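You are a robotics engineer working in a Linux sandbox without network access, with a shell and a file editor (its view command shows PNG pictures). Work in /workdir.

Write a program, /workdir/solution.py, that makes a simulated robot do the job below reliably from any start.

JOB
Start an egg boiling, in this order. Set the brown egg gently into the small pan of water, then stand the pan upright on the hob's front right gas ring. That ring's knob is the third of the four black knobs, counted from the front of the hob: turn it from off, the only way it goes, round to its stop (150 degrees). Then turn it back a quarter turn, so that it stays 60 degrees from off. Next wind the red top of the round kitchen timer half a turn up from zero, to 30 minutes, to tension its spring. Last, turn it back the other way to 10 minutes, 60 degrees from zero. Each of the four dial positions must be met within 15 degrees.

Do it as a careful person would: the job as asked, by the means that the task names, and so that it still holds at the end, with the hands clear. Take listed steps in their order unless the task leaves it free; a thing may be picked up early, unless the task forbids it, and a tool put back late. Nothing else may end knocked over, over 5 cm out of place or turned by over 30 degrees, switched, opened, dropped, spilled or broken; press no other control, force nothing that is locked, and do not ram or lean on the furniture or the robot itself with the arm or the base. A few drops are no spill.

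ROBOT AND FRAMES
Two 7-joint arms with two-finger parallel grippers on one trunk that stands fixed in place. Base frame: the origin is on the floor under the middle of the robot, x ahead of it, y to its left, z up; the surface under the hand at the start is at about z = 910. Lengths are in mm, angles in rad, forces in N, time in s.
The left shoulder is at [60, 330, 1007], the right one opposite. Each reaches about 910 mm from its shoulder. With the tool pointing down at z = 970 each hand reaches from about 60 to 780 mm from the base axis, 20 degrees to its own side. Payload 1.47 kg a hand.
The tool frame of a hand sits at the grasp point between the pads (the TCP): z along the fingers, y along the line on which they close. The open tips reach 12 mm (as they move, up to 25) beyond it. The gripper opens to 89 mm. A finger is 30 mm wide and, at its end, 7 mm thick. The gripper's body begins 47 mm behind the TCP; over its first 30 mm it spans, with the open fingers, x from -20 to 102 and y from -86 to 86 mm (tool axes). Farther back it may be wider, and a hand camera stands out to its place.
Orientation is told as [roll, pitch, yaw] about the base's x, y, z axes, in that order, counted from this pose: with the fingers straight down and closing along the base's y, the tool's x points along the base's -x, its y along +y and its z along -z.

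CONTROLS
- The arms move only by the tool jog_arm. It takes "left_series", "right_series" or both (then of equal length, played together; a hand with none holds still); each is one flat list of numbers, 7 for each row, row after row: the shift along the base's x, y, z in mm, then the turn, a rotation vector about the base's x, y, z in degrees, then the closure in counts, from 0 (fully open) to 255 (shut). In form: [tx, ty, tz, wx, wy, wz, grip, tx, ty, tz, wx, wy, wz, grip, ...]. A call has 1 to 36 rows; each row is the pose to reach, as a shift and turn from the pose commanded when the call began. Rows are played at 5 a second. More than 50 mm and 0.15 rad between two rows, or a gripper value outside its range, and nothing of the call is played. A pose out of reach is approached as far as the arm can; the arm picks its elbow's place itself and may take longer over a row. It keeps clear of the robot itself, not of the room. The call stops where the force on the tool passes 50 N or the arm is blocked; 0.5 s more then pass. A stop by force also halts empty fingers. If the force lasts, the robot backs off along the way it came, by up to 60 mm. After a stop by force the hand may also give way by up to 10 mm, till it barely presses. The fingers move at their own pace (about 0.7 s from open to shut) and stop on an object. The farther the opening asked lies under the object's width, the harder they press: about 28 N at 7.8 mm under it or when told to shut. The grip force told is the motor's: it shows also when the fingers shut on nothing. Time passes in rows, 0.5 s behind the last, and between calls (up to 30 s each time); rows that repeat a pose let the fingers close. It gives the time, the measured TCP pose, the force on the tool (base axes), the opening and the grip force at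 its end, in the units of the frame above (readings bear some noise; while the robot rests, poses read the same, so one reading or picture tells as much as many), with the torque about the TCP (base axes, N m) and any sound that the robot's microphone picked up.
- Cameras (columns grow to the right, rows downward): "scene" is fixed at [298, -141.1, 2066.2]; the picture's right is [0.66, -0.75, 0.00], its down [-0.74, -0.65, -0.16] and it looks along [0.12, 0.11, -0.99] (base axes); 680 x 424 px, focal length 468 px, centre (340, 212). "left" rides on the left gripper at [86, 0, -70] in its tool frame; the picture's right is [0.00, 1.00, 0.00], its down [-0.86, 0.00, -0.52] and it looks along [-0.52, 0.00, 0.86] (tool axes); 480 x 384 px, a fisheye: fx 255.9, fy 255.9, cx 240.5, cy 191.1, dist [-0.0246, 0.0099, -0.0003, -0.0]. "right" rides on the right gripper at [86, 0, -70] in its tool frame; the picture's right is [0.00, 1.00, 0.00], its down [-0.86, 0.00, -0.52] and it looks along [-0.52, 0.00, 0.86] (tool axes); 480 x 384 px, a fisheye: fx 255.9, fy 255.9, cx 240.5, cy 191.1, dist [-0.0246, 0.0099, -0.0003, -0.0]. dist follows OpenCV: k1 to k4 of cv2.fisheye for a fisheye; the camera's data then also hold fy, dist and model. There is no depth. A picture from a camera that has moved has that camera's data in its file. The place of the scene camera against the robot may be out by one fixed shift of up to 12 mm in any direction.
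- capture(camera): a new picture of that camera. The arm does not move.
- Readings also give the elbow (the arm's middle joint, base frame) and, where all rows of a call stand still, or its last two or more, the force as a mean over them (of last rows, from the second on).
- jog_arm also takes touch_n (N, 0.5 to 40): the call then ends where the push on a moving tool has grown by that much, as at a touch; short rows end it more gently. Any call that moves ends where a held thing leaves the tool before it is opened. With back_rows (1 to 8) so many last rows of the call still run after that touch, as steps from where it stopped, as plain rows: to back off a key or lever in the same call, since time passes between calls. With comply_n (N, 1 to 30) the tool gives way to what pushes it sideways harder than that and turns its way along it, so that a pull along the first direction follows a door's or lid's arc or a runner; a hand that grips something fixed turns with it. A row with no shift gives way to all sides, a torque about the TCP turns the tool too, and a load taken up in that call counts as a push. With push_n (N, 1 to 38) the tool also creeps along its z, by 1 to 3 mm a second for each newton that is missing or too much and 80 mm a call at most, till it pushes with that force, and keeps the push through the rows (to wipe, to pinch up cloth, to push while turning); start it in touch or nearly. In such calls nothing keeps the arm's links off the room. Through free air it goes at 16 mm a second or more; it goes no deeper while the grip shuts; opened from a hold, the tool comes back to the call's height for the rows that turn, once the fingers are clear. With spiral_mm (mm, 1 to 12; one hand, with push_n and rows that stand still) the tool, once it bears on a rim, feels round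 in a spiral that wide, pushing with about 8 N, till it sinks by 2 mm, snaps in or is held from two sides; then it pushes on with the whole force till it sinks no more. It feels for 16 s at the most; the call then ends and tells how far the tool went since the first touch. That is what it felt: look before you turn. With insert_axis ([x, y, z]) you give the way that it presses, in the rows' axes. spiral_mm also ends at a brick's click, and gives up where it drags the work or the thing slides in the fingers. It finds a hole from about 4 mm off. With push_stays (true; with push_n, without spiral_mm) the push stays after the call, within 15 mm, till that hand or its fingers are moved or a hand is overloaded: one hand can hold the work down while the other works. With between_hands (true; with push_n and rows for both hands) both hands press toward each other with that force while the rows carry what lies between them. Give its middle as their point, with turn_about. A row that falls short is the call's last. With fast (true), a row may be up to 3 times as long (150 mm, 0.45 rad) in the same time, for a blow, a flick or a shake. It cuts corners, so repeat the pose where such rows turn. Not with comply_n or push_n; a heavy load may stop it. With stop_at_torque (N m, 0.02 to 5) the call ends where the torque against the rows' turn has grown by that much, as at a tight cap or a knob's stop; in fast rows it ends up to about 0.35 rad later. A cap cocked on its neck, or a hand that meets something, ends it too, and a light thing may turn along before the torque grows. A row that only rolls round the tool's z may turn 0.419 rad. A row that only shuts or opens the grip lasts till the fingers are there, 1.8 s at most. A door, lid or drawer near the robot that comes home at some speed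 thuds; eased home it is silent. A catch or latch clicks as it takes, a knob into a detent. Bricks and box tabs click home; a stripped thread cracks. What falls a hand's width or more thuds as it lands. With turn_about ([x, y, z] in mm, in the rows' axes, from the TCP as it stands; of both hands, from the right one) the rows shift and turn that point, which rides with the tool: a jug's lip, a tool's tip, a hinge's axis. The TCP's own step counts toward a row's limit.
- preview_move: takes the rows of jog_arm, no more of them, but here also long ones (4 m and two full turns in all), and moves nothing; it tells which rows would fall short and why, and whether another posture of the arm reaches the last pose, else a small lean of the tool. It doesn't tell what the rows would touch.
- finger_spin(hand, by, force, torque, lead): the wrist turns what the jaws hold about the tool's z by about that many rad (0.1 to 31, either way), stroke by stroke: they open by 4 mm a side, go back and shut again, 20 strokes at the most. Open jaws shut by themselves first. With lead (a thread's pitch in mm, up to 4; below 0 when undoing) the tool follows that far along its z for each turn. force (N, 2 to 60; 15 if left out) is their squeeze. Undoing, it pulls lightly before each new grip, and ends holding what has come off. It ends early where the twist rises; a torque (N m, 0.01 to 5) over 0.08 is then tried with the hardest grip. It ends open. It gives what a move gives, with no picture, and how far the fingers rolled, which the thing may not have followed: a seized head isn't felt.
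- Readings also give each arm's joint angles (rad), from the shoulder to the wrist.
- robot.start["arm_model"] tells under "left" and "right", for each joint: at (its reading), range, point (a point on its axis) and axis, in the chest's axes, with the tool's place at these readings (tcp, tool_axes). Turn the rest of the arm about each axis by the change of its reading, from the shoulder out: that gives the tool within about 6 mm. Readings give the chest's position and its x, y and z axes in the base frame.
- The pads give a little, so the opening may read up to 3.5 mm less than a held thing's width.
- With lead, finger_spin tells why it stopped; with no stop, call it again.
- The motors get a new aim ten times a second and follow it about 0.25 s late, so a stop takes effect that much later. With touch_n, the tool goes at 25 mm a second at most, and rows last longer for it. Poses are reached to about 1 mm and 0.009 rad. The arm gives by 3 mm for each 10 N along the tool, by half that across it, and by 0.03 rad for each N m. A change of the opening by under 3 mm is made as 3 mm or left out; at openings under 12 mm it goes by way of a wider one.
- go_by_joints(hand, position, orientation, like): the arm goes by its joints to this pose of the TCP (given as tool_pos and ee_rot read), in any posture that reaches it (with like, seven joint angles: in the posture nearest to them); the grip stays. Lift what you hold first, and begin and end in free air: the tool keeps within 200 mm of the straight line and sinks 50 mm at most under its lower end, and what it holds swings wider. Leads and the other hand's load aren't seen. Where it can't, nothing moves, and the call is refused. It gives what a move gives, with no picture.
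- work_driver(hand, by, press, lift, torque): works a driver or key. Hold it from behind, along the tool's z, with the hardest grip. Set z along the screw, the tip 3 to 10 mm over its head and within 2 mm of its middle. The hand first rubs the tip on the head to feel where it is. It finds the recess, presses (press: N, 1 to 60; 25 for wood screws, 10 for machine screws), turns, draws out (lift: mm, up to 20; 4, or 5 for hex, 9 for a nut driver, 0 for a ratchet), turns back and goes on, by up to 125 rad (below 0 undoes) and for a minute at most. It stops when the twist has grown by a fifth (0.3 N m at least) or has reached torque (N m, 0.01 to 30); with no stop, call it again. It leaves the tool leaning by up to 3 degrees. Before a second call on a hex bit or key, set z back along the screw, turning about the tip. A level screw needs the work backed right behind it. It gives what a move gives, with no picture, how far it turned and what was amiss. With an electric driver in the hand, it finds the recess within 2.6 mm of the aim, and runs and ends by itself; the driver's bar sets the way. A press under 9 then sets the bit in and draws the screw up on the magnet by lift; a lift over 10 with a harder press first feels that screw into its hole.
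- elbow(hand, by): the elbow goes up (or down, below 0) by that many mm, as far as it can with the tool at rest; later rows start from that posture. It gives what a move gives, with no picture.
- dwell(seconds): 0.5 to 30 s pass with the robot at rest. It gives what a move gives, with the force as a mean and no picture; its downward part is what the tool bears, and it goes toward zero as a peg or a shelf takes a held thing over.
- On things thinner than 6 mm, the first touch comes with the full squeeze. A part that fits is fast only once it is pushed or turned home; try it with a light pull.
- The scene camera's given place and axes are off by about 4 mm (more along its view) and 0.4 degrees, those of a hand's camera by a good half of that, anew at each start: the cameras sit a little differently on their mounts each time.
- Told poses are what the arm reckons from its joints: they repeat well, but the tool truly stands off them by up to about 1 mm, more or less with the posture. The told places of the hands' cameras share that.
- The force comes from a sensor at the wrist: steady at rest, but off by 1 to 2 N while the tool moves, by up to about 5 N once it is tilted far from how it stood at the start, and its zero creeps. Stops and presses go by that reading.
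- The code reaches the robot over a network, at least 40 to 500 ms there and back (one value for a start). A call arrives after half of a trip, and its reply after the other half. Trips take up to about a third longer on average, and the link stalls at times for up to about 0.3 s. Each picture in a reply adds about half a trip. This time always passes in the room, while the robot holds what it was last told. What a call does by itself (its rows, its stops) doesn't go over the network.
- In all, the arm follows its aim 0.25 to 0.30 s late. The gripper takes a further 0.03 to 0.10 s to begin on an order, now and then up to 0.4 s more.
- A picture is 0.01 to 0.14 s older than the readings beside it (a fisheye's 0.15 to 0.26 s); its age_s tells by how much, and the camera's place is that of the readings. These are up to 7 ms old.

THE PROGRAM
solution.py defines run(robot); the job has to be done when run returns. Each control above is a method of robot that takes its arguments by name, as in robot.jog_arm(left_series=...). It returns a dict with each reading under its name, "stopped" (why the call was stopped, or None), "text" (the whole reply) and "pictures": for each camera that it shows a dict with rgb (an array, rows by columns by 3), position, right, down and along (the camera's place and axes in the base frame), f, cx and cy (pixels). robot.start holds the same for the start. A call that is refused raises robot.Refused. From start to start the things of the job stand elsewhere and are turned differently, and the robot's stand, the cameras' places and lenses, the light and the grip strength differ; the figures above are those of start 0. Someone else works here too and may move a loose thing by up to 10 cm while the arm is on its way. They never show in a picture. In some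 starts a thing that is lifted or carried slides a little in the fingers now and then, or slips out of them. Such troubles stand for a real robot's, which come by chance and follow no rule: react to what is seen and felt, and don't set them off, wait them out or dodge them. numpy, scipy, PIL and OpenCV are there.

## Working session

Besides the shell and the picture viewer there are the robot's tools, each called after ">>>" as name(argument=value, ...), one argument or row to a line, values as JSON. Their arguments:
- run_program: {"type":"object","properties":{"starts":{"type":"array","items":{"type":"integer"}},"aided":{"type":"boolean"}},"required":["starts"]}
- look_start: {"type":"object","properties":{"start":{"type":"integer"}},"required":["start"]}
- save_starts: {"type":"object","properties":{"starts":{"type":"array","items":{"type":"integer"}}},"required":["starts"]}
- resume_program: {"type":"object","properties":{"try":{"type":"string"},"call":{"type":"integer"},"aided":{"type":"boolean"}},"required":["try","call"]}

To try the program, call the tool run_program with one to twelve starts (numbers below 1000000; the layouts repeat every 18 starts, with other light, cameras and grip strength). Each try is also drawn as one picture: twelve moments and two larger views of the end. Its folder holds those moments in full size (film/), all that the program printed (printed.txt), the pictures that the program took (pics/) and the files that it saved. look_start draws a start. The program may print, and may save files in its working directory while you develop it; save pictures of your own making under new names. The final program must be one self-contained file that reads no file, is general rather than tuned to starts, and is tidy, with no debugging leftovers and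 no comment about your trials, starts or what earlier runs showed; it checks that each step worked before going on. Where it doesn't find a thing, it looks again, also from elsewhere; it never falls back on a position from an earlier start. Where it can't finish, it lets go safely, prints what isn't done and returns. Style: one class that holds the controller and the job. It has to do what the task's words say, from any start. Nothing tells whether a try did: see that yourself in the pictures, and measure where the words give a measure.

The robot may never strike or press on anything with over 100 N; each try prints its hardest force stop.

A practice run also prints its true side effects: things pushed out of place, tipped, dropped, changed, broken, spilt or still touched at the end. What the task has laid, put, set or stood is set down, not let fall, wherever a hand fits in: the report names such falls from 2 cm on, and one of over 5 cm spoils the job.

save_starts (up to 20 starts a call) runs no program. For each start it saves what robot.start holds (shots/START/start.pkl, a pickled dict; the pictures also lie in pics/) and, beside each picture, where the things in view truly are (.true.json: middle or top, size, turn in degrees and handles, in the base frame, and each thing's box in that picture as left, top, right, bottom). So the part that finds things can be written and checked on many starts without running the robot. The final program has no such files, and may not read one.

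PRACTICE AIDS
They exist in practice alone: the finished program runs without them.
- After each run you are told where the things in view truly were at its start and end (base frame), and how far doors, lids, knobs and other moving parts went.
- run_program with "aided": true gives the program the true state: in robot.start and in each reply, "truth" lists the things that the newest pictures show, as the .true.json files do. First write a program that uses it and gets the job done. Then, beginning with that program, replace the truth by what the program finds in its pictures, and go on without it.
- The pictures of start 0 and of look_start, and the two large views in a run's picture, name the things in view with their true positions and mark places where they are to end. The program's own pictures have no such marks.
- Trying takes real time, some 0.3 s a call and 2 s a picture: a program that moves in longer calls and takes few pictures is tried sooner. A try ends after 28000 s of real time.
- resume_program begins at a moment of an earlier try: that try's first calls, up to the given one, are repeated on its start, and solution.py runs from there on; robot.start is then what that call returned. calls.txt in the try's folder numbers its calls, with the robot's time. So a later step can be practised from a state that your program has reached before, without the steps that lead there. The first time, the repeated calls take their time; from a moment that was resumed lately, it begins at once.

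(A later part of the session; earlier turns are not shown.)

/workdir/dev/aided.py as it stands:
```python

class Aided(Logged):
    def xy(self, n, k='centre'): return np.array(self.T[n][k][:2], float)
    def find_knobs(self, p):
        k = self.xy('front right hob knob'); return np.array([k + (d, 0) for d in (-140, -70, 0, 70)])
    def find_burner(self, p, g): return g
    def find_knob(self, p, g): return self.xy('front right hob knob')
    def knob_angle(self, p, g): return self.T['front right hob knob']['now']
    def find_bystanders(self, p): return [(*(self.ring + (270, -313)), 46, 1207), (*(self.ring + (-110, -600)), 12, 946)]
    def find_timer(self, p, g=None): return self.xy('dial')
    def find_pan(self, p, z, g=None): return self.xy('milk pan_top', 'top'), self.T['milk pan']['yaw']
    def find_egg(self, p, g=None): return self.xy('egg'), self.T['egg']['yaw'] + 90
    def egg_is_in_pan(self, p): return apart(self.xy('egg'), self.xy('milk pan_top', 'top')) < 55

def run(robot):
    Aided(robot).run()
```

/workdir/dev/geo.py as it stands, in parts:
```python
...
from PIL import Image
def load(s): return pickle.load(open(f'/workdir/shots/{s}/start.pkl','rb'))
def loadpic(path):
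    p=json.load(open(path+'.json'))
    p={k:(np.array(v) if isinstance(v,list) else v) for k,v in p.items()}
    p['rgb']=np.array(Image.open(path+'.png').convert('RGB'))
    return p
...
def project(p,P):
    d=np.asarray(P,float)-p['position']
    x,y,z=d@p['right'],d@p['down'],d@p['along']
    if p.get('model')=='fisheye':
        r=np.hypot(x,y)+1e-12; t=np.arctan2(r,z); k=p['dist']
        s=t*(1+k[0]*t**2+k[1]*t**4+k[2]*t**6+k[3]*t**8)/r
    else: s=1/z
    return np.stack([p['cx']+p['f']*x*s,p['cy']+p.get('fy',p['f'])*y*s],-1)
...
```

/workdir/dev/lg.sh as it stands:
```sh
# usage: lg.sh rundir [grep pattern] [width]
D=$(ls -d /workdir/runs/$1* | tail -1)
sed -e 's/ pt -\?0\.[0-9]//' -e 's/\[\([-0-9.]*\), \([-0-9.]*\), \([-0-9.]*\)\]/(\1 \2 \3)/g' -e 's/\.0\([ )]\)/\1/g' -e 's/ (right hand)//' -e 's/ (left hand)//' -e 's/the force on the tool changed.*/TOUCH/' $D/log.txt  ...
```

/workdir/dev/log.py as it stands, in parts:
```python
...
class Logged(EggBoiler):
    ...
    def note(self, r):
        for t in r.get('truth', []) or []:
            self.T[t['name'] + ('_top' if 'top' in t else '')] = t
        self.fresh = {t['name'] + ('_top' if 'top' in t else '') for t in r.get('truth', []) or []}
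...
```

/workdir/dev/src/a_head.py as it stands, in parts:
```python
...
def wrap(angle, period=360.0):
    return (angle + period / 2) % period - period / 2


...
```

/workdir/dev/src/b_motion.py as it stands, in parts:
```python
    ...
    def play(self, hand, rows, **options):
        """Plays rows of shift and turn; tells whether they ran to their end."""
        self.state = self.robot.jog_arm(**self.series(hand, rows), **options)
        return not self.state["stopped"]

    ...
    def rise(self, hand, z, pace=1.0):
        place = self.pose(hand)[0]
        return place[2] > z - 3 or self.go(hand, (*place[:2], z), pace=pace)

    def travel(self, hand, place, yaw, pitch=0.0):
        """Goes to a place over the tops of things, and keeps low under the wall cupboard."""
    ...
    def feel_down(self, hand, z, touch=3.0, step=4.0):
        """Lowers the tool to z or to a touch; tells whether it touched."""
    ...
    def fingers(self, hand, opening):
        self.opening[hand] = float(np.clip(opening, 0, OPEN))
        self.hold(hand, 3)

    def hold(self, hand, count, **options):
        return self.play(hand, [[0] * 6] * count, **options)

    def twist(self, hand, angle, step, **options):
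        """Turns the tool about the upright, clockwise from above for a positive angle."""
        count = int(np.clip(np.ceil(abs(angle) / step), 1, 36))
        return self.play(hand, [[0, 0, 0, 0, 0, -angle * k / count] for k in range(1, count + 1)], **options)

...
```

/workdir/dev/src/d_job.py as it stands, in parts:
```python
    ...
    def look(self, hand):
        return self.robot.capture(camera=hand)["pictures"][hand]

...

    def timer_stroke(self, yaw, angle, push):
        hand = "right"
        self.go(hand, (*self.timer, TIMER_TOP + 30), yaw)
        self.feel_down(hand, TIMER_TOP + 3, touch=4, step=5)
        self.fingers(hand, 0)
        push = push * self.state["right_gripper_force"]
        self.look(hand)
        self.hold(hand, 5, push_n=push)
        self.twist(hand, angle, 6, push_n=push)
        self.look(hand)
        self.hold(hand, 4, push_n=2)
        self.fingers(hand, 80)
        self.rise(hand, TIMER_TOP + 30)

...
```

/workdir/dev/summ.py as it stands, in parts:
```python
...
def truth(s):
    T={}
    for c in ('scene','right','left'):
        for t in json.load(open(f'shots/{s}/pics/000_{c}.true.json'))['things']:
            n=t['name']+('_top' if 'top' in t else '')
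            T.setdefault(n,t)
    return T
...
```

>>> run_program(
  starts=[3,6],
  aided=true,
)

```text
start 3: the program ran to its end; ended at 260 s after 127 calls; force stops 0; side effects: none; picture: runs/013_start3/film.png
truly, at the start (base frame, mm): egg middle [399.0, -125.0, 930.0], turned -30.0 degrees; milk pan top [563.0, -244.0, 915.0], turned -83.0 degrees; milk pan middle [569.0, -319.0, 959.0], turned -83.0 degrees; front right gas ring top [480.0, 280.0, 953.0], turned -90.0 degrees; front right hob knob middle [550.0, 112.0, 929.0], turned to 0.0 degrees (shut 0.0, open 150.0); dial middle [366.0, -75.0, 958.0], turned to 0.0 degrees (shut 0.0, open 355.0); kitchen timer middle [366.0, -75.0, 927.0], turned 79.0 degrees; front left hob knob middle [410.0, 112.0, 929.0], turned to 0.0 degrees (shut 0.0, open 150.0); cork middle [370.0, -320.0, 928.0], turned -90.0 degrees; back left hob knob middle [480.0, 112.0, 929.0], turned to 0.0 degrees (shut 0.0, open 150.0); back right hob knob middle [620.0, 112.0, 929.0], turned to 0.0 degrees (shut 0.0, open 150.0); right pan support middle [600.0, 280.0, 935.0], turned -90.0 degrees; kitchen roll middle [750.0, -33.0, 1042.0], turned -90.0 degrees
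truly, at the end (base frame, mm): egg middle [488.0, 284.0, 978.0], turned -53.0 degrees; milk pan top [478.0, 280.0, 958.0], turned -145.0 degrees; milk pan middle [414.0, 240.0, 1002.0], turned -145.0 degrees; front right gas ring top [480.0, 280.0, 953.0], turned -90.0 degrees; front right hob knob middle [550.0, 112.0, 929.0], turned to 59.9 degrees (shut 0.0, open 150.0); dial middle [367.0, -74.0, 958.0], turned to 56.8 degrees (shut 0.0, open 355.0); cork middle [370.0, -320.0, 928.0], turned -90.0 degrees; kitchen timer middle [367.0, -74.0, 927.0], turned 79.0 degrees; left pan support middle [600.0, 525.0, 935.0], turned -90.0 degrees; right pan support middle [600.0, 280.0, 935.0], turned -90.0 degrees
truly, parts that move: front right hob knob turns from 0 (shut) to 150 (open) degrees: 0 at the start, 0 to 148.5 on the way, 59.9 at the end; dial turns from 0 (shut) to 355 (open) degrees: 0 at the start, 0 to 166.8 on the way, 56.8 at the end; front left hob knob turns from 0 (shut) to 150 (open) degrees: 0 at the start, 0 to 0 on the way, 0 at the end; back left hob knob turns from 0 (shut) to 150 (open) degrees: 0 at the start, 0 to 0 on the way, 0 at the end; back right hob knob turns from 0 (shut) to 150 (open) degrees: 0 at the start, 0 to 0 on the way, 0 at the end; dishwasher door turns from 0 (shut) to 88 (open) degrees: -0 at the start, -0 to -0 on the way, -0 at the end
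Done.

start 6: the program ran to its end; ended at 235 s after 127 calls; force stops 0; side effects: none; picture: runs/013_start6/film.png
truly, at the start (base frame, mm): egg middle [423.0, -278.0, 929.0], turned 53.0 degrees; milk pan top [676.0, -263.0, 915.0], turned -176.0 degrees; milk pan middle [601.0, -264.0, 959.0], turned -176.0 degrees; front right gas ring top [530.0, 230.0, 953.0], turned -90.0 degrees; front right hob knob middle [600.0, 62.0, 929.0], turned to 0.0 degrees (shut 0.0, open 150.0); dial middle [367.0, -96.0, 958.0], turned to 0.0 degrees (shut 0.0, open 355.0); kitchen timer middle [367.0, -96.0, 927.0], turned -90.0 degrees; front left hob knob middle [460.0, 62.0, 929.0], turned to 0.0 degrees (shut 0.0, open 150.0); cork middle [420.0, -370.0, 928.0], turned -90.0 degrees; back left hob knob middle [530.0, 62.0, 929.0], turned to 0.0 degrees (shut 0.0, open 150.0)
truly, at the end (base frame, mm): egg middle [534.0, 227.0, 977.0], turned 67.0 degrees; milk pan top [531.0, 230.0, 958.0], turned -145.0 degrees; milk pan middle [468.0, 190.0, 1002.0], turned -145.0 degrees; front right gas ring top [530.0, 230.0, 953.0], turned -90.0 degrees; front right hob knob middle [600.0, 62.0, 929.0], turned to 59.8 degrees (shut 0.0, open 150.0); dial middle [368.0, -95.0, 958.0], turned to 46.7 degrees (shut 0.0, open 355.0); cork middle [420.0, -370.0, 928.0], turned -90.0 degrees; kitchen timer middle [368.0, -95.0, 927.0], turned -101.0 degrees; left pan support middle [650.0, 475.0, 935.0], turned -90.0 degrees
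truly, parts that move: front right hob knob turns from 0 (shut) to 150 (open) degrees: 0 at the start, 0 to 149.4 on the way, 59.8 at the end; dial turns from 0 (shut) to 355 (open) degrees: 0 at the start, 0 to 168 on the way, 46.7 at the end; front left hob knob turns from 0 (shut) to 150 (open) degrees: 0 at the start, 0 to 0 on the way, 0 at the end; back left hob knob turns from 0 (shut) to 150 (open) degrees: 0 at the start, 0 to 0 on the way, 0 at the end; oven temperature dial turns from 0 (shut) to 250 (open) degrees: 0 at the start, 0 to 0 on the way, 0 at the end; oven function dial turns from 0 (shut) to 160 (open) degrees: 45 at the start, 45 to 45 on the way, 45 at the end; back right hob knob turns from 0 (shut) to 150 (open) degrees: 0 at the start, 0 to 0 on the way, 0 at the end; dishwasher door turns from 0 (shut) to 88 (open) degrees: -0 at the start, -0 to -0 on the way, -0 at the end
Done.
```

```bash
cd /workdir; for r in 013_start3 013_start6; do echo $r; sh dev/lg.sh $r 'timer_stroke' | grep -E 'LOOK|twist|push' | sed -e 's/egg .* knob [^ ]*//' -e 's/<set_timer//' -e 's/timer_stroke//'| cut -c1-170; done; sh dev/lg.sh 013_start3 'set_gas' | sed -e 's/egg .* knob/knob/' -e 's/ tim .*//' | cut -c1-200; grep -c . runs/013_start3/log.txt; sh dev/lg.sh 013_start3 'LOOK' | cut -c1-100 | head -22
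```

```text
013_start3
 LOOK 29   tim (366 -75 958) 79 0.0
 190.5 r hold< n5 p (366.4 -74.5 975.2) y -25.1 F (-5.5 -2.4 19.1) M (-0.35 0.26 -0.01) w 61.6/0 gf 25 {'push_n': 18.9} 
 194.4 r twist< n15 p (368.1 -73 974.6) y -114.7 F (-3.6 -0.7 18.7) M (-0.1 -0.22 0.12) w 61.6/0 gf 25 {'push_n': 18.9} 
 LOOK 30   tim (368 -73 958) 73 84.1
 196.7 r hold< n4 p (366.7 -74.6 974.9) y -115 F (0.9 0.5 2.9) M (0.03 -0.19 0.03) w 61.6/0 gf 24 {'push_n': 2} 
 LOOK 31   tim (367 -75 958) 73 83.0
 210.8 r hold< n5 p (366.6 -74.3 974.7) y -25.3 F (-5 -4.3 17.9) M (-0.02 -0.07 0.06) w 61.9/0 gf 25 {'push_n': 18.674999999999997} 
 214.7 r twist< n15 p (368.5 -72.3 974.2) y -114.9 F (-2.7 -2.3 18.9) M (-0.01 -0.1 0.17) w 61.9/0 gf 25 {'push_n': 18.674999999999997} 
 LOOK 32   tim (368 -72 958) 67 166.8
 216.9 r hold< n4 p (365.8 -74.4 974.4) y -115.1 F (1.2 1 2.4) M (-0.01 -0.19 0.04) w 61.9/0 gf 25 {'push_n': 2} 
 LOOK 33   tim (366 -75 958) 67 166.1
 227.4 r hold< n5 p (367.3 -75 974.7) y -115 F (-4.7 -4.8 19.2) M (0.06 0.31 0) w 61.9/0 gf 25 {'push_n': 18.525} 
 230.3 r twist< n10 p (368 -72.8 974.2) y -55.4 F (-2 0.6 17) M (-0.19 0.32 -0.17) w 61.9/0 gf 25 {'push_n': 18.525} 
 LOOK 34   tim (368 -73 958) 73 111.9
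 232.5 r hold< n4 p (367 -74.1 973.9) y -55.1 F (1.2 1.1 3) M (0.12 -0.2 -0.03) w 61.9/0 gf 25 {'push_n': 2} 
 LOOK 35   tim (366 -75 958) 73 110.7
 245.5 r hold< n5 p (367 -74.2 975) y -115.3 F (-4.9 -4.7 19) M (-0.06 0.08 -0.12) w 61.6/0 gf 25 {'push_n': 18.450000000000003} 
 248.4 r twist< n10 p (368.2 -72.9 974.5) y -57.2 F (-3.9 -1.2 19.5) M (-0.1 0.03 -0.18) w 61.6/0 gf 25 {'push_n': 18.450000000000003} 
 LOOK 36   tim (368 -72 958) 78 58.0
 250.6 r hold< n4 p (366.9 -74.3 974.2) y -57.1 F (1.2 0.6 2.4) M (0.2 -0.25 -0.03) w 61.6/0 gf 25 {'push_n': 2} 
013_start6
 LOOK 29   tim (367 -96 958) -89 0.0
 174.3 r hold< n5 p (367.9 -95 974.6) y -24.8 F (-1.7 -2.9 17.6) M (-0.54 0.21 -0.02) w 61.6/0 gf 28 {'push_n': 20.475} 
 177.9 r twist< n15 p (367.5 -93.5 974) y -114.7 F (-5.2 -2.4 20.8) M (-0.17 -0.06 -0.03) w 61.2/0 gf 28 {'push_n': 20.475} 
 LOOK 30   tim (369 -93 958) -93 85.7
 179.6 r hold< n4 p (366.9 -95.4 973.9) y -114.8 F (-0.2 1.3 2.9) M (0.11 -0.06 0.04) w 61.2/0 gf 28 {'push_n': 2} 
 LOOK 31   tim (367 -96 958) -94 83.9
 192.1 r hold< n5 p (368.2 -95.2 975.3) y -25.3 F (-5.4 -7.3 21.1) M (-0.03 0.04 0) w 61.2/0 gf 28 {'push_n': 20.775} 
 195.7 r twist< n15 p (367.9 -93 974.7) y -115.1 F (-6.4 -2 22.3) M (-0.07 0.09 -0.01) w 61.2/0 gf 28 {'push_n': 20.775} 
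 LOOK 32   tim (369 -92 958) -100 167.8
 197.4 r hold< n4 p (367.6 -95.4 974.6) y -115.1 F (0.2 0.9 1.6) M (0.12 -0.17 0.05) w 61.2/0 gf 28 {'push_n': 2} 
 LOOK 33   tim (368 -94 958) -100 167.2
 207 r hold< n5 p (368.1 -93.8 976.3) y -115.1 F (-5.4 -4.6 21.4) M (-0.06 0.2 -0.03) w 61.2/0 gf 28 {'push_n': 20.775} 
 209.6 r twist< n10 p (369.5 -93.5 976.3) y -55.3 F (-0.8 -1.9 20.1) M (-0.14 0.38 -0.07) w 61.2/0 gf 28 {'push_n': 20.775} 
 LOOK 34   tim (369 -93 958) -101 106.4
 211.3 r hold< n4 p (367.7 -95 976.1) y -55.2 F (1.3 1.1 2.8) M (0.13 0.01 -0.03) w 61.2/0 gf 28 {'push_n': 2} 
 LOOK 35   tim (369 -95 958) -101 105.2
 222.5 r hold< n5 p (368.5 -94.8 975.5) y -114.7 F (-7 -5.2 23.1) M (0.02 0.13 -0.03) w 62.0/0 gf 28 {'push_n': 21.15} 
 225.2 r twist< n10 p (369.8 -94.7 975.2) y -57.3 F (0.4 -1.6 19.9) M (-0.17 0.35 -0.08) w 62.0/0 gf 28 {'push_n': 21.15} 
 LOOK 36   tim (370 -94 958) -101 47.7
 226.9 r hold< n4 p (367.9 -95.7 975.1) y -57.1 F (0.2 0.3 4.3) M (0.02 0.14 -0.02) w 62.0/0 gf 27 {'push_n': 2} 
 107.8 l go<set_gas n16 p (420.4 101.5 1130.1) y 25.2 F (0.1 0.1 -0.2) M (-0.03 0.02 0) w 49.9/50 gf 0 
 109.5 l go<set_gas n4 p (470.2 102.7 1059.2) y 25.2 F (0 0.2 0) M (-0.04 0.01 -0.01) w 49.9/50 gf 0 
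 111.2 l go<set_gas n4 p (550.2 112.5 1032.3) y 20 F (0 0.2 0.1) M (-0.04 0 -0.01) w 49.9/50 gf 0 
 LOOK 17 set_gas knob 0
 115.8 l go<set_gas n16 p (549.9 111.6 1031.5) y 97.3 F (0.3 -0.1 0.3) M (0 0.03 -0.01) w 49.9/50 gf 0 
 119.8 l go<set_gas n16 p (549.6 112.7 1030.8) y 174.9 F (0.1 0.1 0) M (-0.02 0.01 -0.01) w 49.9/50 gf 0 
 LOOK 18 set_gas knob 0
 121.8 l go<set_gas n3 p (550 111.9 980.5) y 174.9 F (0 0 0.3) M (-0.01 0.01 -0.01) w 49.9/50 gf 0 
 124.3 l feel_down<set_gas n8 p (549.8 111.5 945.4) y 174.9 F (0 -0.1 0.2) M (0 0 0) w 49.9/50 gf 0 {'touch_n': 4} 
 126.2 l hold<fingers<set_gas n3 p (549.9 112.2 945.5) y 174.9 F (-0.5 2.5 0.5) M (0.3 0.01 0.03) w 31.7/24 gf 19 
 LOOK 19 set_gas knob 0
 132.1 l twist<set_gas n23 p (550.3 112.3 945.5) y 40.2 F (-0.6 4 -0.1) M (-0.17 -0.15 0.03) w 31.7/24 gf 19 {'stop_at_torque': 0.6} ['heard: click']
 LOOK 20 set_gas knob 134.5
 135.9 l twist<set_gas n20 p (549.8 112 945.5) y 23.6 F (0 1.4 -0.1) M (-0.29 -0.18 -0.13) w 31.7/24 gf 18 {'stop_at_torque': 0.15} stopped in row 13: the torque grew by the amount asked; the commande
 LOOK 21 set_gas knob 148.5
 140.9 l twist<set_gas n18 p (550.4 111.8 945.4) y 112.2 F (-0.4 0 0.8) M (-0.15 0.23 -0.07) w 31.7/24 gf 19 ['heard: click']
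 LOOK 22 set_gas knob 59.9
 143.1 l hold<fingers<set_gas n3 p (550.4 111.8 945.4) y 112.2 F (0.2 0.1 -0.1) M (-0.02 0.03 0) w 50.4/50 gf 0 
 144.8 l go<rise<set_gas n4 p (550.3 111.9 1031) y 112.1 F (0.4 0.1 -0.2) M (-0.02 0.05 -0.01) w 50.4/50 gf 0 
 LOOK 23 set_gas knob 59.9
 147 l go<set_gas n4 p (469.3 102.7 1059.9) y 120 F (0.3 0 0.1) M (-0.01 0.05 -0.01) w 50.4/50 gf 0 
 149.2 l go<set_gas n7 p (419.9 101.9 1130.7) y 90.2 F (0.2 0 0) M (-0.01 0.04 -0.01) w 50.4/50 gf 0 
 153.3 l go<set_gas n16 p (300.6 520.4 1169.3) y 60.1 F (0.3 -0.1 0.1) M (0 0.04 -0.01) w 50.4/50 gf 0 
126
 LOOK 1 survey_hob egg (399 -125 930) pan (563 -244 915) -83 0 knob 0 tim (366 -75 958) 79 0.0
 LOOK 2 survey_counter<egg_into_pan egg (399 -125 930) pan (563 -244 915) -83 0 knob 0 tim (366 -75 
 LOOK 3 look_down_on<look_into_pan<egg_into_pan egg (399 -125 930) pan (563 -244 915) -83 0 knob 0 t
 LOOK 4 pick_egg<egg_into_pan egg (399 -125 930) pan (563 -244 915) -83 0 knob 0 tim (366 -75 958) 7
 LOOK 5 pick_egg<egg_into_pan egg (399 -125 930) pan (563 -244 915) -83 0 knob 0 tim (366 -75 958) 7
 LOOK 6 set_egg_in_pan<egg_into_pan egg (564 -243 1017) pan (563 -244 915) -83 0 knob 0 tim (366 -75
 LOOK 7 set_egg_in_pan<egg_into_pan egg (564 -243 954) pan (563 -244 915) -83 0 knob 0 tim (366 -75 
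 LOOK 8 look_down_on<look_into_pan<egg_into_pan egg (565 -242 935) pan (563 -244 915) -83 0 knob 0 t
 LOOK 9 over_handle<pick_pan<pan_onto_ring egg (565 -242 935) pan (563 -244 915) -83 0 knob 0 tim (3
 LOOK 10 pick_pan<pan_onto_ring egg (565 -242 935) pan (563 -244 915) -83 0 knob 0 tim (366 -75 958)
 LOOK 11 carry_pan<pan_onto_ring egg (565 -242 935) pan (563 -244 915) -83 0 knob 0 tim (366 -75 958
 LOOK 12 carry_pan<pan_onto_ring egg (565 -242 949) pan (563 -245 929) -83 0 knob 0 tim (366 -75 958
 LOOK 13 carry_pan<pan_onto_ring egg (485 283 1005) pan (477 279 986) -144 3 knob 0 tim (366 -75 958
 LOOK 14 carry_pan<pan_onto_ring egg (487 283 983) pan (478 279 964) -145 3 knob 0 tim (366 -75 958)
 LOOK 15 carry_pan<pan_onto_ring egg (488 285 979) pan (478 280 959) -145 2 knob 0 tim (366 -75 958)
 LOOK 16 carry_pan<pan_onto_ring egg (488 284 978) pan (478 280 958) -145 0 knob 0 tim (366 -75 958)
 LOOK 17 set_gas egg (488 284 978) pan (478 280 958) -145 0 knob 0 tim (366 -75 958) 79 0.0
 LOOK 18 set_gas egg (488 284 978) pan (478 280 958) -145 0 knob 0 tim (366 -75 958) 79 0.0
 LOOK 19 set_gas egg (488 284 978) pan (478 280 958) -145 0 knob 0 tim (366 -75 958) 79 0.0
 LOOK 20 set_gas egg (488 284 978) pan (478 280 958) -145 0 knob 134.5 tim (366 -75 958) 79 0.0
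 LOOK 21 set_gas egg (488 284 978) pan (478 280 958) -145 0 knob 148.5 tim (366 -75 958) 79 0.0
 LOOK 22 set_gas egg (488 284 978) pan (478 280 958) -145 0 knob 59.9 tim (366 -75 958) 79 0.0
```

```bash
cd /workdir; cat > dev/x1.py <<'E'

def run(robot):
    b=Aided(robot); h='right'; b.look(h); b.timer=b.xy('dial'); b.opening[h]=80
    prev=[0,b.T['kitchen timer']['yaw']]
    def st(t,cap=True):
        if cap: b.look(h)
        else: b.note(b.state)
        d=b.T['dial']['now']; y=b.T['kitchen timer']['yaw']
        print(t,'dial %+.1f base %+.0f'%(d-prev[0],wrap(y-prev[1])),b.T['kitchen timer']['centre'][:2],b.state[h+'_tool_pos'],b.state[h+'_wrist_force'],b.state[h+'_torque'][2]); prev[:]=d,y
    b.travel(h,(*b.timer,1020),-25)
    b.feel_down(h,979,touch=4,step=5); b.fingers(h,0); gf=b.state['right_gripper_force']; print('gf',gf,'truth' in b.state)
    def null(push):
        for _ in range(3):
            f=np.array(b.state[h+'_wrist_force'][:2])
            if np.linalg.norm(f)<1.2: break
            b.play(h,[[*(f*0.3),0,0,0,0]]*3,push_n=push)
    for frac,nul,step in ((0.75,False,2),(0.75,True,6),(0.87,True,6),(0.6,True,6),(0.6,True,1)):
        push=frac*gf
        b.hold(h,5,push_n=push)
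        for a in (30,30,-60):
            if nul: null(push)
            f0=b.state[h+'_wrist_force']
            b.twist(h,a,step,push_n=push); st('frac %.2f null %d step %d a %d F0 %s'%(frac,nul,step,a,f0),cap='truth' not in b.state or a==-60)
    b.hold(h,4,push_n=2); b.fingers(h,80); b.rise(h,1030)
E
cat dev/src/a_head.py dev/src/b_motion.py dev/src/d_job.py dev/log.py dev/aided.py dev/x1.py > solution.py
```

```text
(no output)
```

>>> run_program(
  starts=[3],
  aided=true,
)

```text
start 3: the program ran to its end; ended at 113 s after 53 calls; force stops 0; side effects: none; picture: runs/014_start3/film.png
truly, at the start (base frame, mm): egg middle [399.0, -125.0, 930.0], turned -30.0 degrees; milk pan top [563.0, -244.0, 915.0], turned -83.0 degrees; milk pan middle [569.0, -319.0, 959.0], turned -83.0 degrees; front right gas ring top [480.0, 280.0, 953.0], turned -90.0 degrees; front right hob knob middle [550.0, 112.0, 929.0], turned to 0.0 degrees (shut 0.0, open 150.0); dial middle [366.0, -75.0, 958.0], turned to 0.0 degrees (shut 0.0, open 355.0); kitchen timer middle [366.0, -75.0, 927.0], turned 79.0 degrees; front left hob knob middle [410.0, 112.0, 929.0], turned to 0.0 degrees (shut 0.0, open 150.0); cork middle [370.0, -320.0, 928.0], turned -90.0 degrees; back left hob knob middle [480.0, 112.0, 929.0], turned to 0.0 degrees (shut 0.0, open 150.0); back right hob knob middle [620.0, 112.0, 929.0], turned to 0.0 degrees (shut 0.0, open 150.0); right pan support middle [600.0, 280.0, 935.0], turned -90.0 degrees; kitchen roll middle [750.0, -33.0, 1042.0], turned -90.0 degrees
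truly, at the end (base frame, mm): egg middle [399.0, -125.0, 930.0], turned -30.0 degrees; milk pan top [563.0, -244.0, 915.0], turned -83.0 degrees; milk pan middle [569.0, -319.0, 959.0], turned -83.0 degrees; front right gas ring top [480.0, 280.0, 953.0], turned -90.0 degrees; front right hob knob middle [550.0, 112.0, 929.0], turned to 0.0 degrees (shut 0.0, open 150.0); dial middle [366.0, -75.0, 958.0], turned to 0.0 degrees (shut 0.0, open 355.0); kitchen timer middle [366.0, -75.0, 927.0], turned 74.0 degrees; front left hob knob middle [410.0, 112.0, 929.0], turned to 0.0 degrees (shut 0.0, open 150.0); back left hob knob middle [480.0, 112.0, 929.0], turned to 0.0 degrees (shut 0.0, open 150.0); cork middle [370.0, -320.0, 928.0], turned -90.0 degrees; back right hob knob middle [620.0, 112.0, 929.0], turned to 0.0 degrees (shut 0.0, open 150.0); kitchen roll middle [750.0, -33.0, 1042.0], turned -90.0 degrees; right pan support middle [600.0, 280.0, 935.0], turned -90.0 degrees; kitchen roll holder middle [750.0, -33.0, 1058.0], turned -90.0 degrees
truly, parts that move: front right hob knob turns from 0 (shut) to 150 (open) degrees: 0 at the start, 0 to 0 on the way, 0 at the end; dial turns from 0 (shut) to 355 (open) degrees: 0 at the start, 0 to 59.3 on the way, 0 at the end; front left hob knob turns from 0 (shut) to 150 (open) degrees: 0 at the start, 0 to 0 on the way, 0 at the end; back left hob knob turns from 0 (shut) to 150 (open) degrees: 0 at the start, 0 to 0 on the way, 0 at the end; back right hob knob turns from 0 (shut) to 150 (open) degrees: 0 at the start, 0 to 0 on the way, 0 at the end
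gf 25.3 True
frac 0.75 null 0 step 2 a 30 F0 [-6.0, -5.6, 19.4] dial +24.8 base -5 [368.0, -72.0] [367.5, -72.6, 978.7] [-1.1, 0.2, 16.4] 0.1
frac 0.75 null 0 step 2 a 30 F0 [-1.1, 0.2, 16.4] dial +28.1 base -2 [368.0, -72.0] [367.9, -72.3, 978.8] [-3.2, -1.6, 20.7] 0.15
frac 0.75 null 0 step 2 a -60 F0 [-3.2, -1.6, 20.7] dial -52.9 base +5 [368.0, -72.0] [368.4, -72.7, 977.3] [1.4, 2.0, 16.0] -0.1
frac 0.75 null 1 step 6 a 30 F0 [-0.3, 0.7, 19.0] dial +27.9 base -2 [369.0, -73.0] [368.7, -73.0, 976.4] [0.8, -1.5, 19.1] 0.14
frac 0.75 null 1 step 6 a 30 F0 [1.0, 1.4, 18.3] dial +29.6 base +0 [369.0, -73.0] [368.5, -73.1, 975.8] [0.7, 1.3, 18.9] 0.13
frac 0.75 null 1 step 6 a -60 F0 [-1.3, 0.2, 18.2] dial -57.5 base +0 [369.0, -73.0] [368.4, -73.3, 975.2] [-1.5, -0.3, 19.1] -0.22
frac 0.87 null 1 step 6 a 30 F0 [-0.9, 0.2, 23.3] dial +29.2 base +1 [369.0, -73.0] [368.4, -73.4, 974.8] [-0.3, 0.6, 23.1] 0.16
frac 0.87 null 1 step 6 a 30 F0 [-0.3, 0.6, 23.1] dial +30.1 base -1 [369.0, -73.0] [368.5, -73.5, 974.6] [0.2, 1.0, 20.5] 0.18
frac 0.87 null 1 step 6 a -60 F0 [0.2, 1.0, 20.5] dial -58.7 base +1 [369.0, -73.0] [368.5, -73.5, 973.4] [0.1, 1.3, 21.0] -0.16
frac 0.60 null 1 step 6 a 30 F0 [1.1, -0.3, 16.1] dial +23.8 base -6 [368.0, -74.0] [368.3, -74.7, 972.3] [2.4, -1.2, 15.2] 0.07
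frac 0.60 null 1 step 6 a 30 F0 [-2.0, -0.3, 14.3] dial +26.8 base -4 [368.0, -74.0] [367.9, -75.1, 971.3] [0.3, -1.1, 16.4] 0.13
frac 0.60 null 1 step 6 a -60 F0 [0.3, -1.1, 16.4] dial -51.2 base +9 [367.0, -74.0] [367.3, -74.3, 971.2] [0.2, 1.4, 14.4] -0.09
frac 0.60 null 1 step 1 a 30 F0 [-0.5, -1.8, 14.5] dial +10.3 base -20 [368.0, -75.0] [367.6, -75.2, 968.9] [2.2, 0.8, 12.5] 0.07
frac 0.60 null 1 step 1 a 30 F0 [-0.2, -0.6, 13.7] dial +10.4 base -19 [368.0, -74.0] [368.2, -74.7, 967.0] [1.5, -0.8, 14.6] 0.02
frac 0.60 null 1 step 1 a -60 F0 [-1.9, -2.1, 17.2] dial -20.7 base +38 [368.0, -74.0] [367.9, -74.3, 964.9] [-2.2, -0.5, 15.3] -0.12
```

```bash
cd /workdir; cat > dev/data.py <<'E'
import json,glob,os,pickle,numpy as np,sys
sys.path.insert(0,'/workdir/dev')
from geo import *
def recs(pattern='*'):
    out=[]
    for d in sorted(glob.glob(f'/workdir/runs/{pattern}')):
        if not os.path.exists(d+'/recs.json'): continue
        R=json.load(open(d+'/recs.json'))
        files=[f[:-5] for f in sorted(glob.glob(d+'/pics/*.json')) if not os.path.basename(f).startswith('000') and 'true' not in f]
        files.sort(key=lambda f:int(os.path.basename(f).split('_')[0]))
        pos=[np.array(json.load(open(f+'.json'))['position']) for f in files]
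        j=0
        for r in R:
            while j<len(files) and np.linalg.norm(pos[j]-r['position'])>0.5: j+=1
            if j>=len(files): break
            r['file']=files[j]; r['run']=os.path.basename(d); j+=1; out.append(r)
    return out
def starts():
    from summ import truth
    out=[]
    for s in sorted(int(x) for x in os.listdir('/workdir/shots')):
        if not os.path.exists(f'/workdir/shots/{s}/start.pkl'): continue
        os.chdir('/workdir'); T=truth(s); d=load(s)
        for h in ('right','left'):
            out.append(dict(n=0,hand=h,who='survey_counter' if h=='right' else 'survey_hob',truth=T,file=f'/workdir/shots/{s}/pics/000_{h}',run=f'shot{s}',width=88.9,pose=list(d[h+'_tool_pos'])+[0,0]))
    return out
def sheet(imgs,out,cols,scale=1.0,labels=None):
    import cv2
    ims=[]
    for i,im in enumerate(imgs):
        im=np.ascontiguousarray(im)
        if im.ndim==2: im=np.dstack([im]*3)
        im=cv2.resize(im.astype(np.uint8),None,fx=scale,fy=scale,interpolation=cv2.INTER_AREA if scale<1 else cv2.INTER_CUBIC)
        if labels: cv2.putText(im,str(labels[i]),(3,12),0,0.42,(0,255,255),1)
        ims.append(im)
    h=max(i.shape[0] for i in ims)+2; w=max(i.shape[1] for i in ims)+2
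    S=np.zeros((h*((len(ims)+cols-1)//cols),w*cols,3),np.uint8)
    for i,im in enumerate(ims): S[i//cols*h:i//cols*h+im.shape[0],i%cols*w:i%cols*w+im.shape[1]]=im
    Image.fromarray(S).save(out)
E
python3 - <<'E'
import sys; sys.path.insert(0,'/workdir/dev')
from data import *
R=recs('013_start6'); print(len(R))
sel=[r for r in R if r['n'] in (1,2,3,4,5,6,7,8,9,10,11,13,15,16,17,18,19,21,22,25)]
sheet([loadpic(r['file'])['rgb'] for r in sel],'/workdir/dev/m.png',5,0.75,[f"{r['n']} {r['who'][:18]}" for r in sel])
E
```

```text
37
```

View /workdir/dev/m.png

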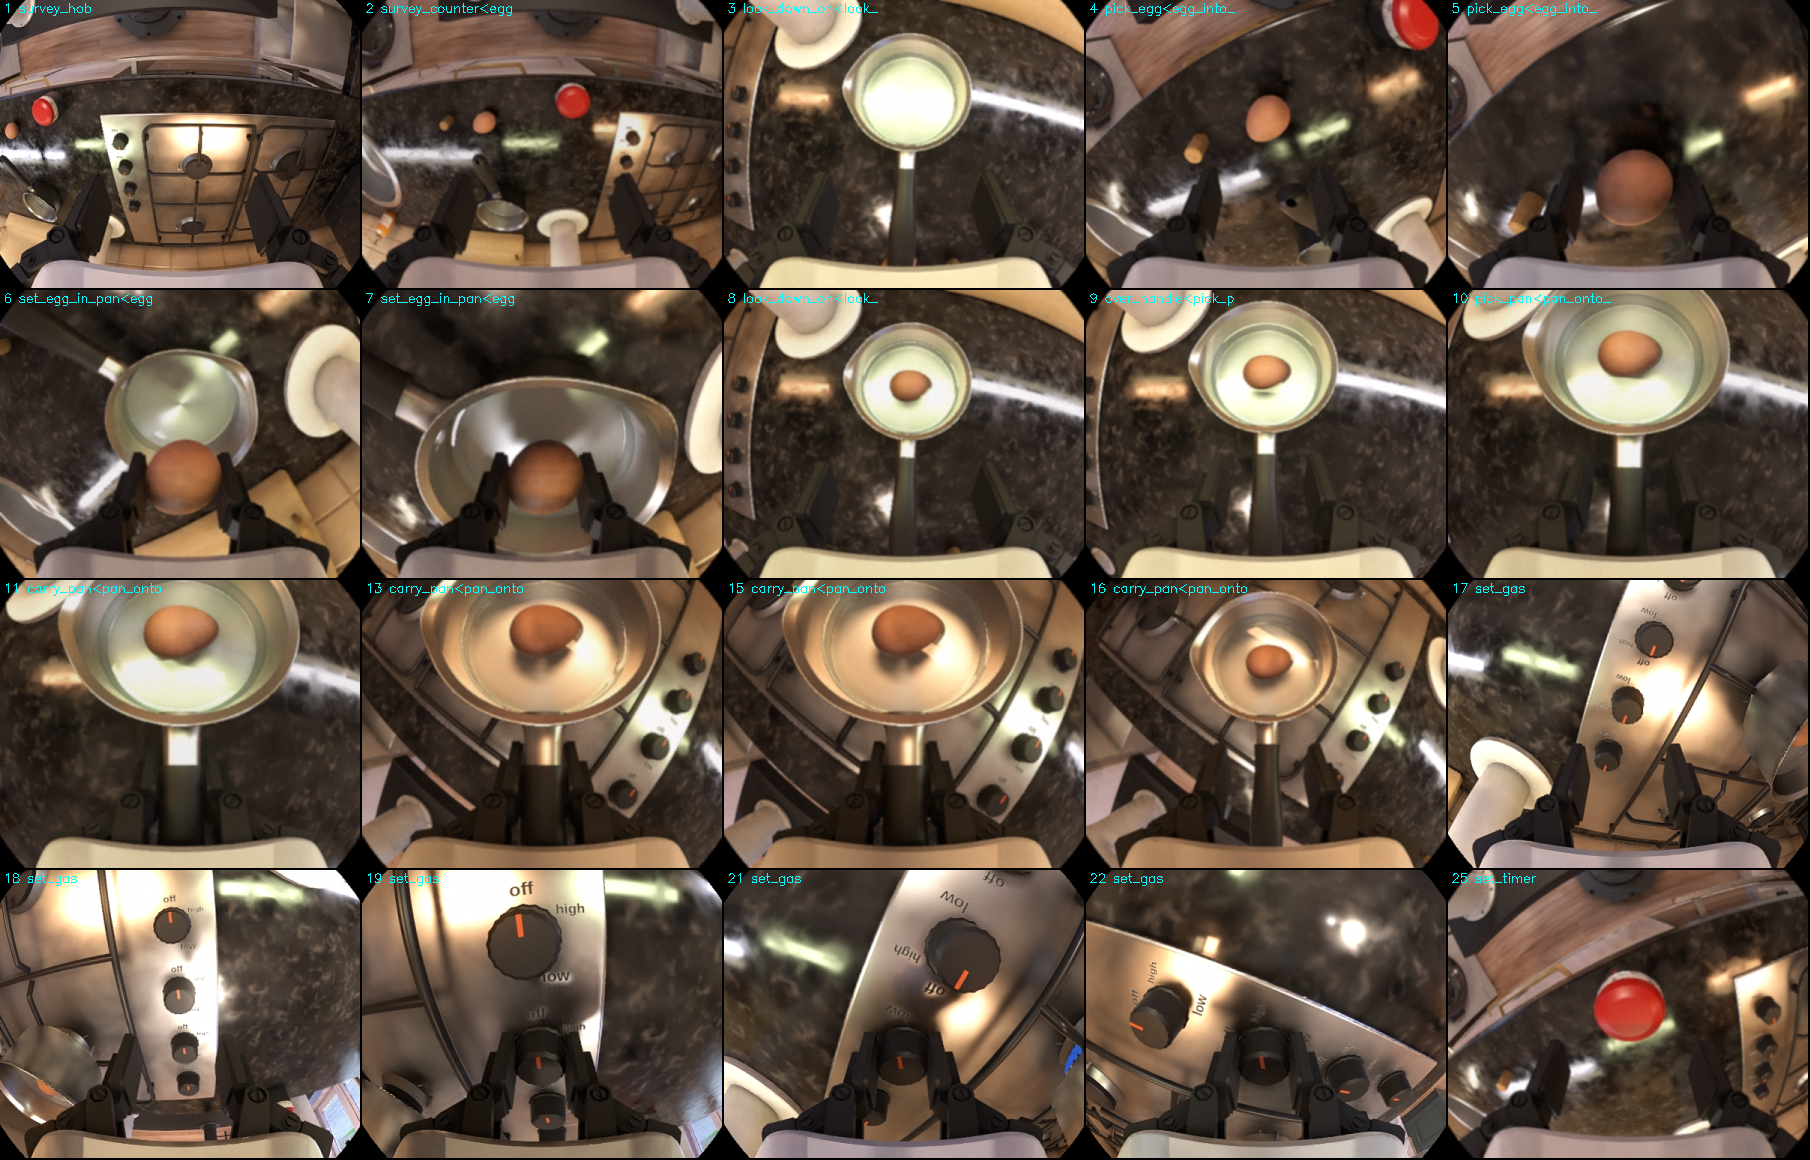

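```bash
cd /workdir; python3 - <<'E'
import sys; sys.path.insert(0,'/workdir/dev')
from data import *
S=[r for r in starts() if r['hand']=='right']+[r for r in recs('01[23]*') if r['who'].startswith(('pick_egg','look_down'))]
def col(p,P,rad):
    uv=project(p,np.array(P,float)); u,v=np.round(uv).astype(int)
    if not(3<u<476 and 3<v<340): return None
    d=np.linalg.norm(np.array(P)-p['position']); k=max(1,int(rad*256/d))
    return np.median(p['rgb'][v-k:v+k+1,u-k:u+k+1].reshape(-1,3),0)
def f(c): return '-' if c is None else '%3d %3d %3d (%.2f %.2f)'%(*c,np.log((c[0]+8)/(c[1]+8)),np.log((c[1]+8)/(c[2]+8)))
for r in S:
    p=loadpic(r['file']); T=r['truth']
    print(r['run'][-7:],r['who'][:6],'egg',f(col(p,T['egg']['centre'],10)) if 'egg' in T else '-','| cork',f(col(p,T['cork']['centre'],4)) if 'cork' in T else '-','| tim',f(col(p,np.add(T['dial']['centre'],(0,0,14)),10)) if 'dial' in T else '-','| palm',f(np.median(p['rgb'][360:380,200:280].reshape(-1,3),0)))
ims=[]
for r in S[:12]:
    a=cv2.GaussianBlur(loadpic(r['file'])['rgb'].astype(np.float32),(0,0),0.8)+12
    ims.append(np.clip(np.log(a[...,0]/a[...,1])*400,0,255)[:300])
sheet(ims,'/workdir/dev/m.png',4,0.8)
E
```

```text
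shot0 survey egg 236 137  90 (0.52 0.39) | cork 219 148  85 (0.38 0.52) | tim 235  97  65 (0.84 0.36) | palm 133 105  98 (0.22 0.06)
shot1 survey egg 207 133  91 (0.42 0.35) | cork 160 112  64 (0.34 0.51) | tim 212  58  39 (1.20 0.34) | palm 179 153 141 (0.15 0.08)
shot3 survey egg 235 161 109 (0.36 0.37) | cork 179 132  80 (0.29 0.46) | tim 229  70  50 (1.11 0.30) | palm 183 167 163 (0.09 0.02)
shot4 survey egg 204 129  88 (0.44 0.36) | cork 146  99  56 (0.36 0.51) | tim 203  48  33 (1.33 0.31) | palm 152 125  98 (0.18 0.23)
shot5 survey egg 234 162 112 (0.35 0.35) | cork 176 125  74 (0.32 0.48) | tim 220  59  41 (1.22 0.31) | palm 190 162 141 (0.15 0.13)
shot6 survey egg 204 131  90 (0.42 0.35) | cork 204 147  87 (0.31 0.49) | tim 206  54  37 (1.24 0.32) | palm 177 151 143 (0.15 0.05)
shot7 survey egg 167 100  65 (0.48 0.39) | cork 155 107  61 (0.35 0.51) | tim 190  54  39 (1.16 0.28) | palm 157 134 129 (0.15 0.04)
shot8 survey egg 239 156 108 (0.41 0.35) | cork 228 162  97 (0.33 0.48) | tim 231  75  55 (1.06 0.28) | palm 171 147 135 (0.14 0.08)
shot9 survey egg 235 151 105 (0.42 0.34) | cork 108  74  45 (0.35 0.44) | tim 198  62  45 (1.08 0.28) | palm 183 157 150 (0.15 0.04)
shot10 survey egg 206 132  90 (0.42 0.36) | cork 145  99  60 (0.36 0.45) | tim 222  62  44 (1.19 0.30) | palm 193 167 161 (0.14 0.03)
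shot11 survey egg 228 151 103 (0.39 0.36) | cork 185 135  81 (0.30 0.47) | tim 223  56  37 (1.28 0.35) | palm 192 159 132 (0.18 0.18)
shot12 survey egg 225 137  91 (0.47 0.38) | cork 217 150  93 (0.35 0.45) | tim 230  65  45 (1.18 0.32) | palm 201 146 128 (0.31 0.12)
shot13 survey egg 247 195 147 (0.23 0.27) | cork 208 153  92 (0.29 0.48) | tim 255 105  82 (0.84 0.23) | palm 224 198 189 (0.12 0.04)
shot14 survey egg 230 147  99 (0.43 0.37) | cork 214 158  98 (0.29 0.45) | tim 230  58  42 (1.28 0.28) | palm 164 143 138 (0.13 0.03)
shot15 survey egg 205 145 100 (0.33 0.35) | cork 161 120  71 (0.28 0.48) | tim 204  74  52 (0.95 0.31) | palm 148 133 127 (0.10 0.04)
shot16 survey egg 208 135  97 (0.41 0.31) | cork 128  86  52 (0.37 0.45) | tim 222  68  51 (1.11 0.25) | palm 171 149 144 (0.13 0.03)
shot17 survey egg 194 123  77 (0.43 0.43) | cork 130  89  48 (0.35 0.55) | tim 192  57  43 (1.12 0.24) | palm 155 131 119 (0.16 0.09)
_start1 look_d egg 206 135  89 (0.40 0.39) | cork 174 124  71 (0.32 0.51) | tim 235  97  64 (0.84 0.38) | palm 229 210 169 (0.08 0.21)
_start1 pick_e egg 201 128  83 (0.43 0.40) | cork 106  67  36 (0.42 0.53) | tim - | palm 150 123 104 (0.19 0.16)
_start1 pick_e egg 138  78  46 (0.53 0.47) | cork - | tim - | palm 143 116  98 (0.20 0.16)
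_start1 look_d egg 189 123  80 (0.41 0.40) | cork 160 115  65 (0.31 0.52) | tim 232  96  64 (0.84 0.37) | palm 229 209 169 (0.09 0.20)
_start1 look_d egg 180 114  72 (0.43 0.42) | cork 168 121  70 (0.31 0.50) | tim 232  95  63 (0.85 0.37) | palm 227 208 168 (0.08 0.20)
_start3 look_d egg  40  37  34 (0.06 0.07) | cork - | tim  57  53  40 (0.06 0.24) | palm 241 240 197 (0.00 0.19)
_start3 pick_e egg 197 136  91 (0.35 0.37) | cork - | tim 204  45  32 (1.39 0.28) | palm 167 162 161 (0.03 0.01)
_start3 pick_e egg 160 110  79 (0.35 0.30) | cork - | tim - | palm 169 167 170 (0.01 -0.02)
_start3 look_d egg 207 147  97 (0.33 0.39) | cork - | tim  59  53  40 (0.09 0.24) | palm 246 245 201 (0.00 0.19)
_start6 look_d egg - | cork - | tim - | palm 250 235 188 (0.06 0.21)
_start6 pick_e egg 212 138  95 (0.41 0.35) | cork 162 110  64 (0.37 0.49) | tim 199  38  25 (1.50 0.33) | palm 167 148 144 (0.11 0.03)
_start6 pick_e egg 134  83  62 (0.44 0.26) | cork  97  65  39 (0.36 0.44) | tim - | palm 162 150 153 (0.07 -0.02)
_start6 look_d egg 210 143  97 (0.37 0.36) | cork - | tim - | palm 235 220 176 (0.06 0.21)
```

View /workdir/dev/m.png

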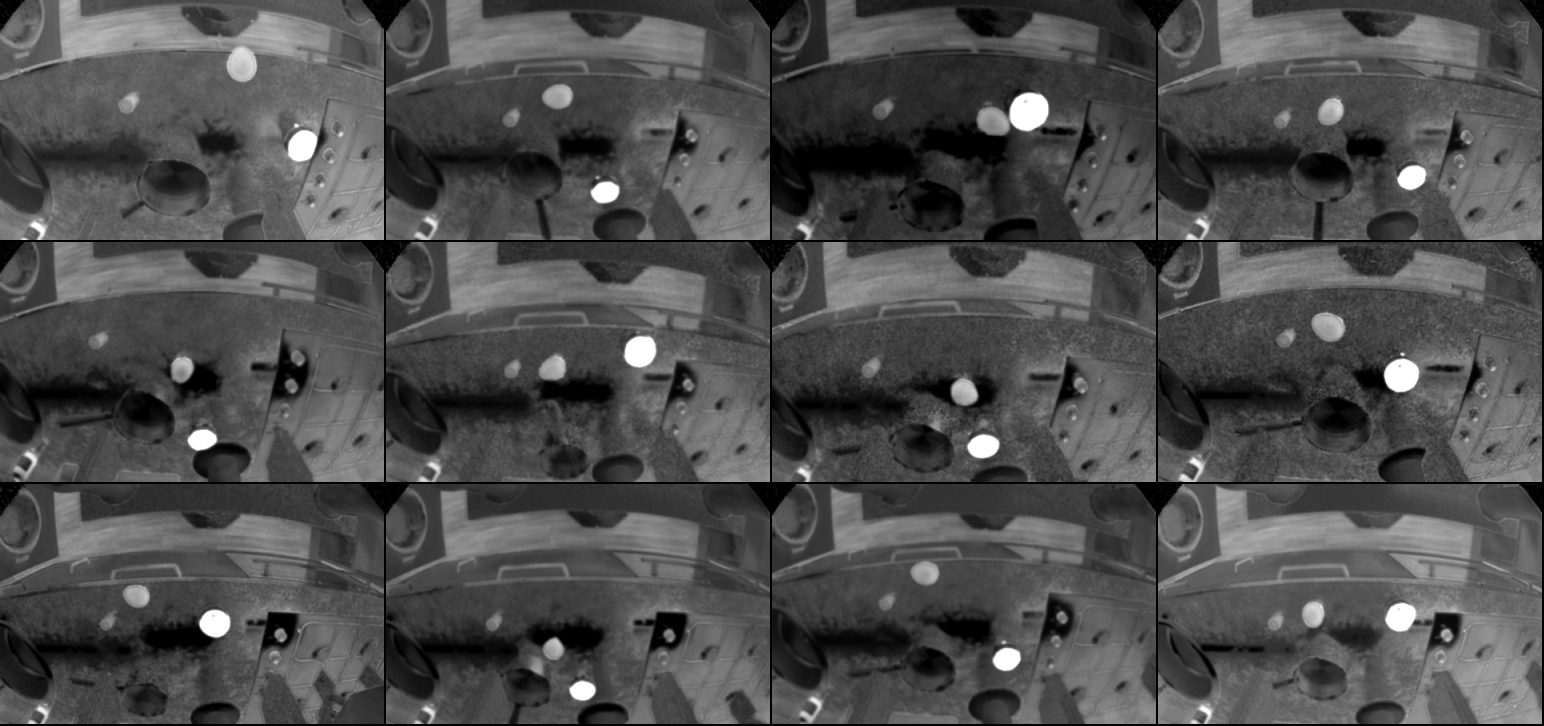

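```bash
cd /workdir; python3 - <<'E'
import sys; sys.path.insert(0,'/workdir/dev')
from data import *
R=[r for r in recs('01[23]*') if 'milk pan_top' in r['truth'] and (r['who'].startswith(('look_down','over_handle')) or (r['who'].startswith('carry') and r['n'] in(15,16,18)) or (r['who'].startswith(('survey_c','set_egg')) and r['n'] in (2,6)))]
ims=[];lab=[]
for r in R[:24]:
    p=loadpic(r['file']); c=np.array(r['truth']['milk pan_top']['top']); a=np.radians(r['truth']['milk pan']['yaw'])
    u,v=np.meshgrid(np.arange(-90,190,1.0),np.arange(90,-90,-1.0))
    z=c[2]+66+np.where(u>68,(np.maximum(u,87)-160)/4+8,0)
    P=np.stack([c[0]+u*np.cos(a)-v*np.sin(a),c[1]+u*np.sin(a)+v*np.cos(a),z],-1)
    uv=project(p,P).astype(np.float32); im=cv2.remap(p['rgb'],uv[...,0],uv[...,1],cv2.INTER_CUBIC)
    ims.append(((im/255.)**0.7*255)); lab.append(r['run'][-2:]+' '+r['who'][:10])
sheet(ims,'/workdir/dev/m.png',5,1.2,lab)
E
```

```text
(no output)
```

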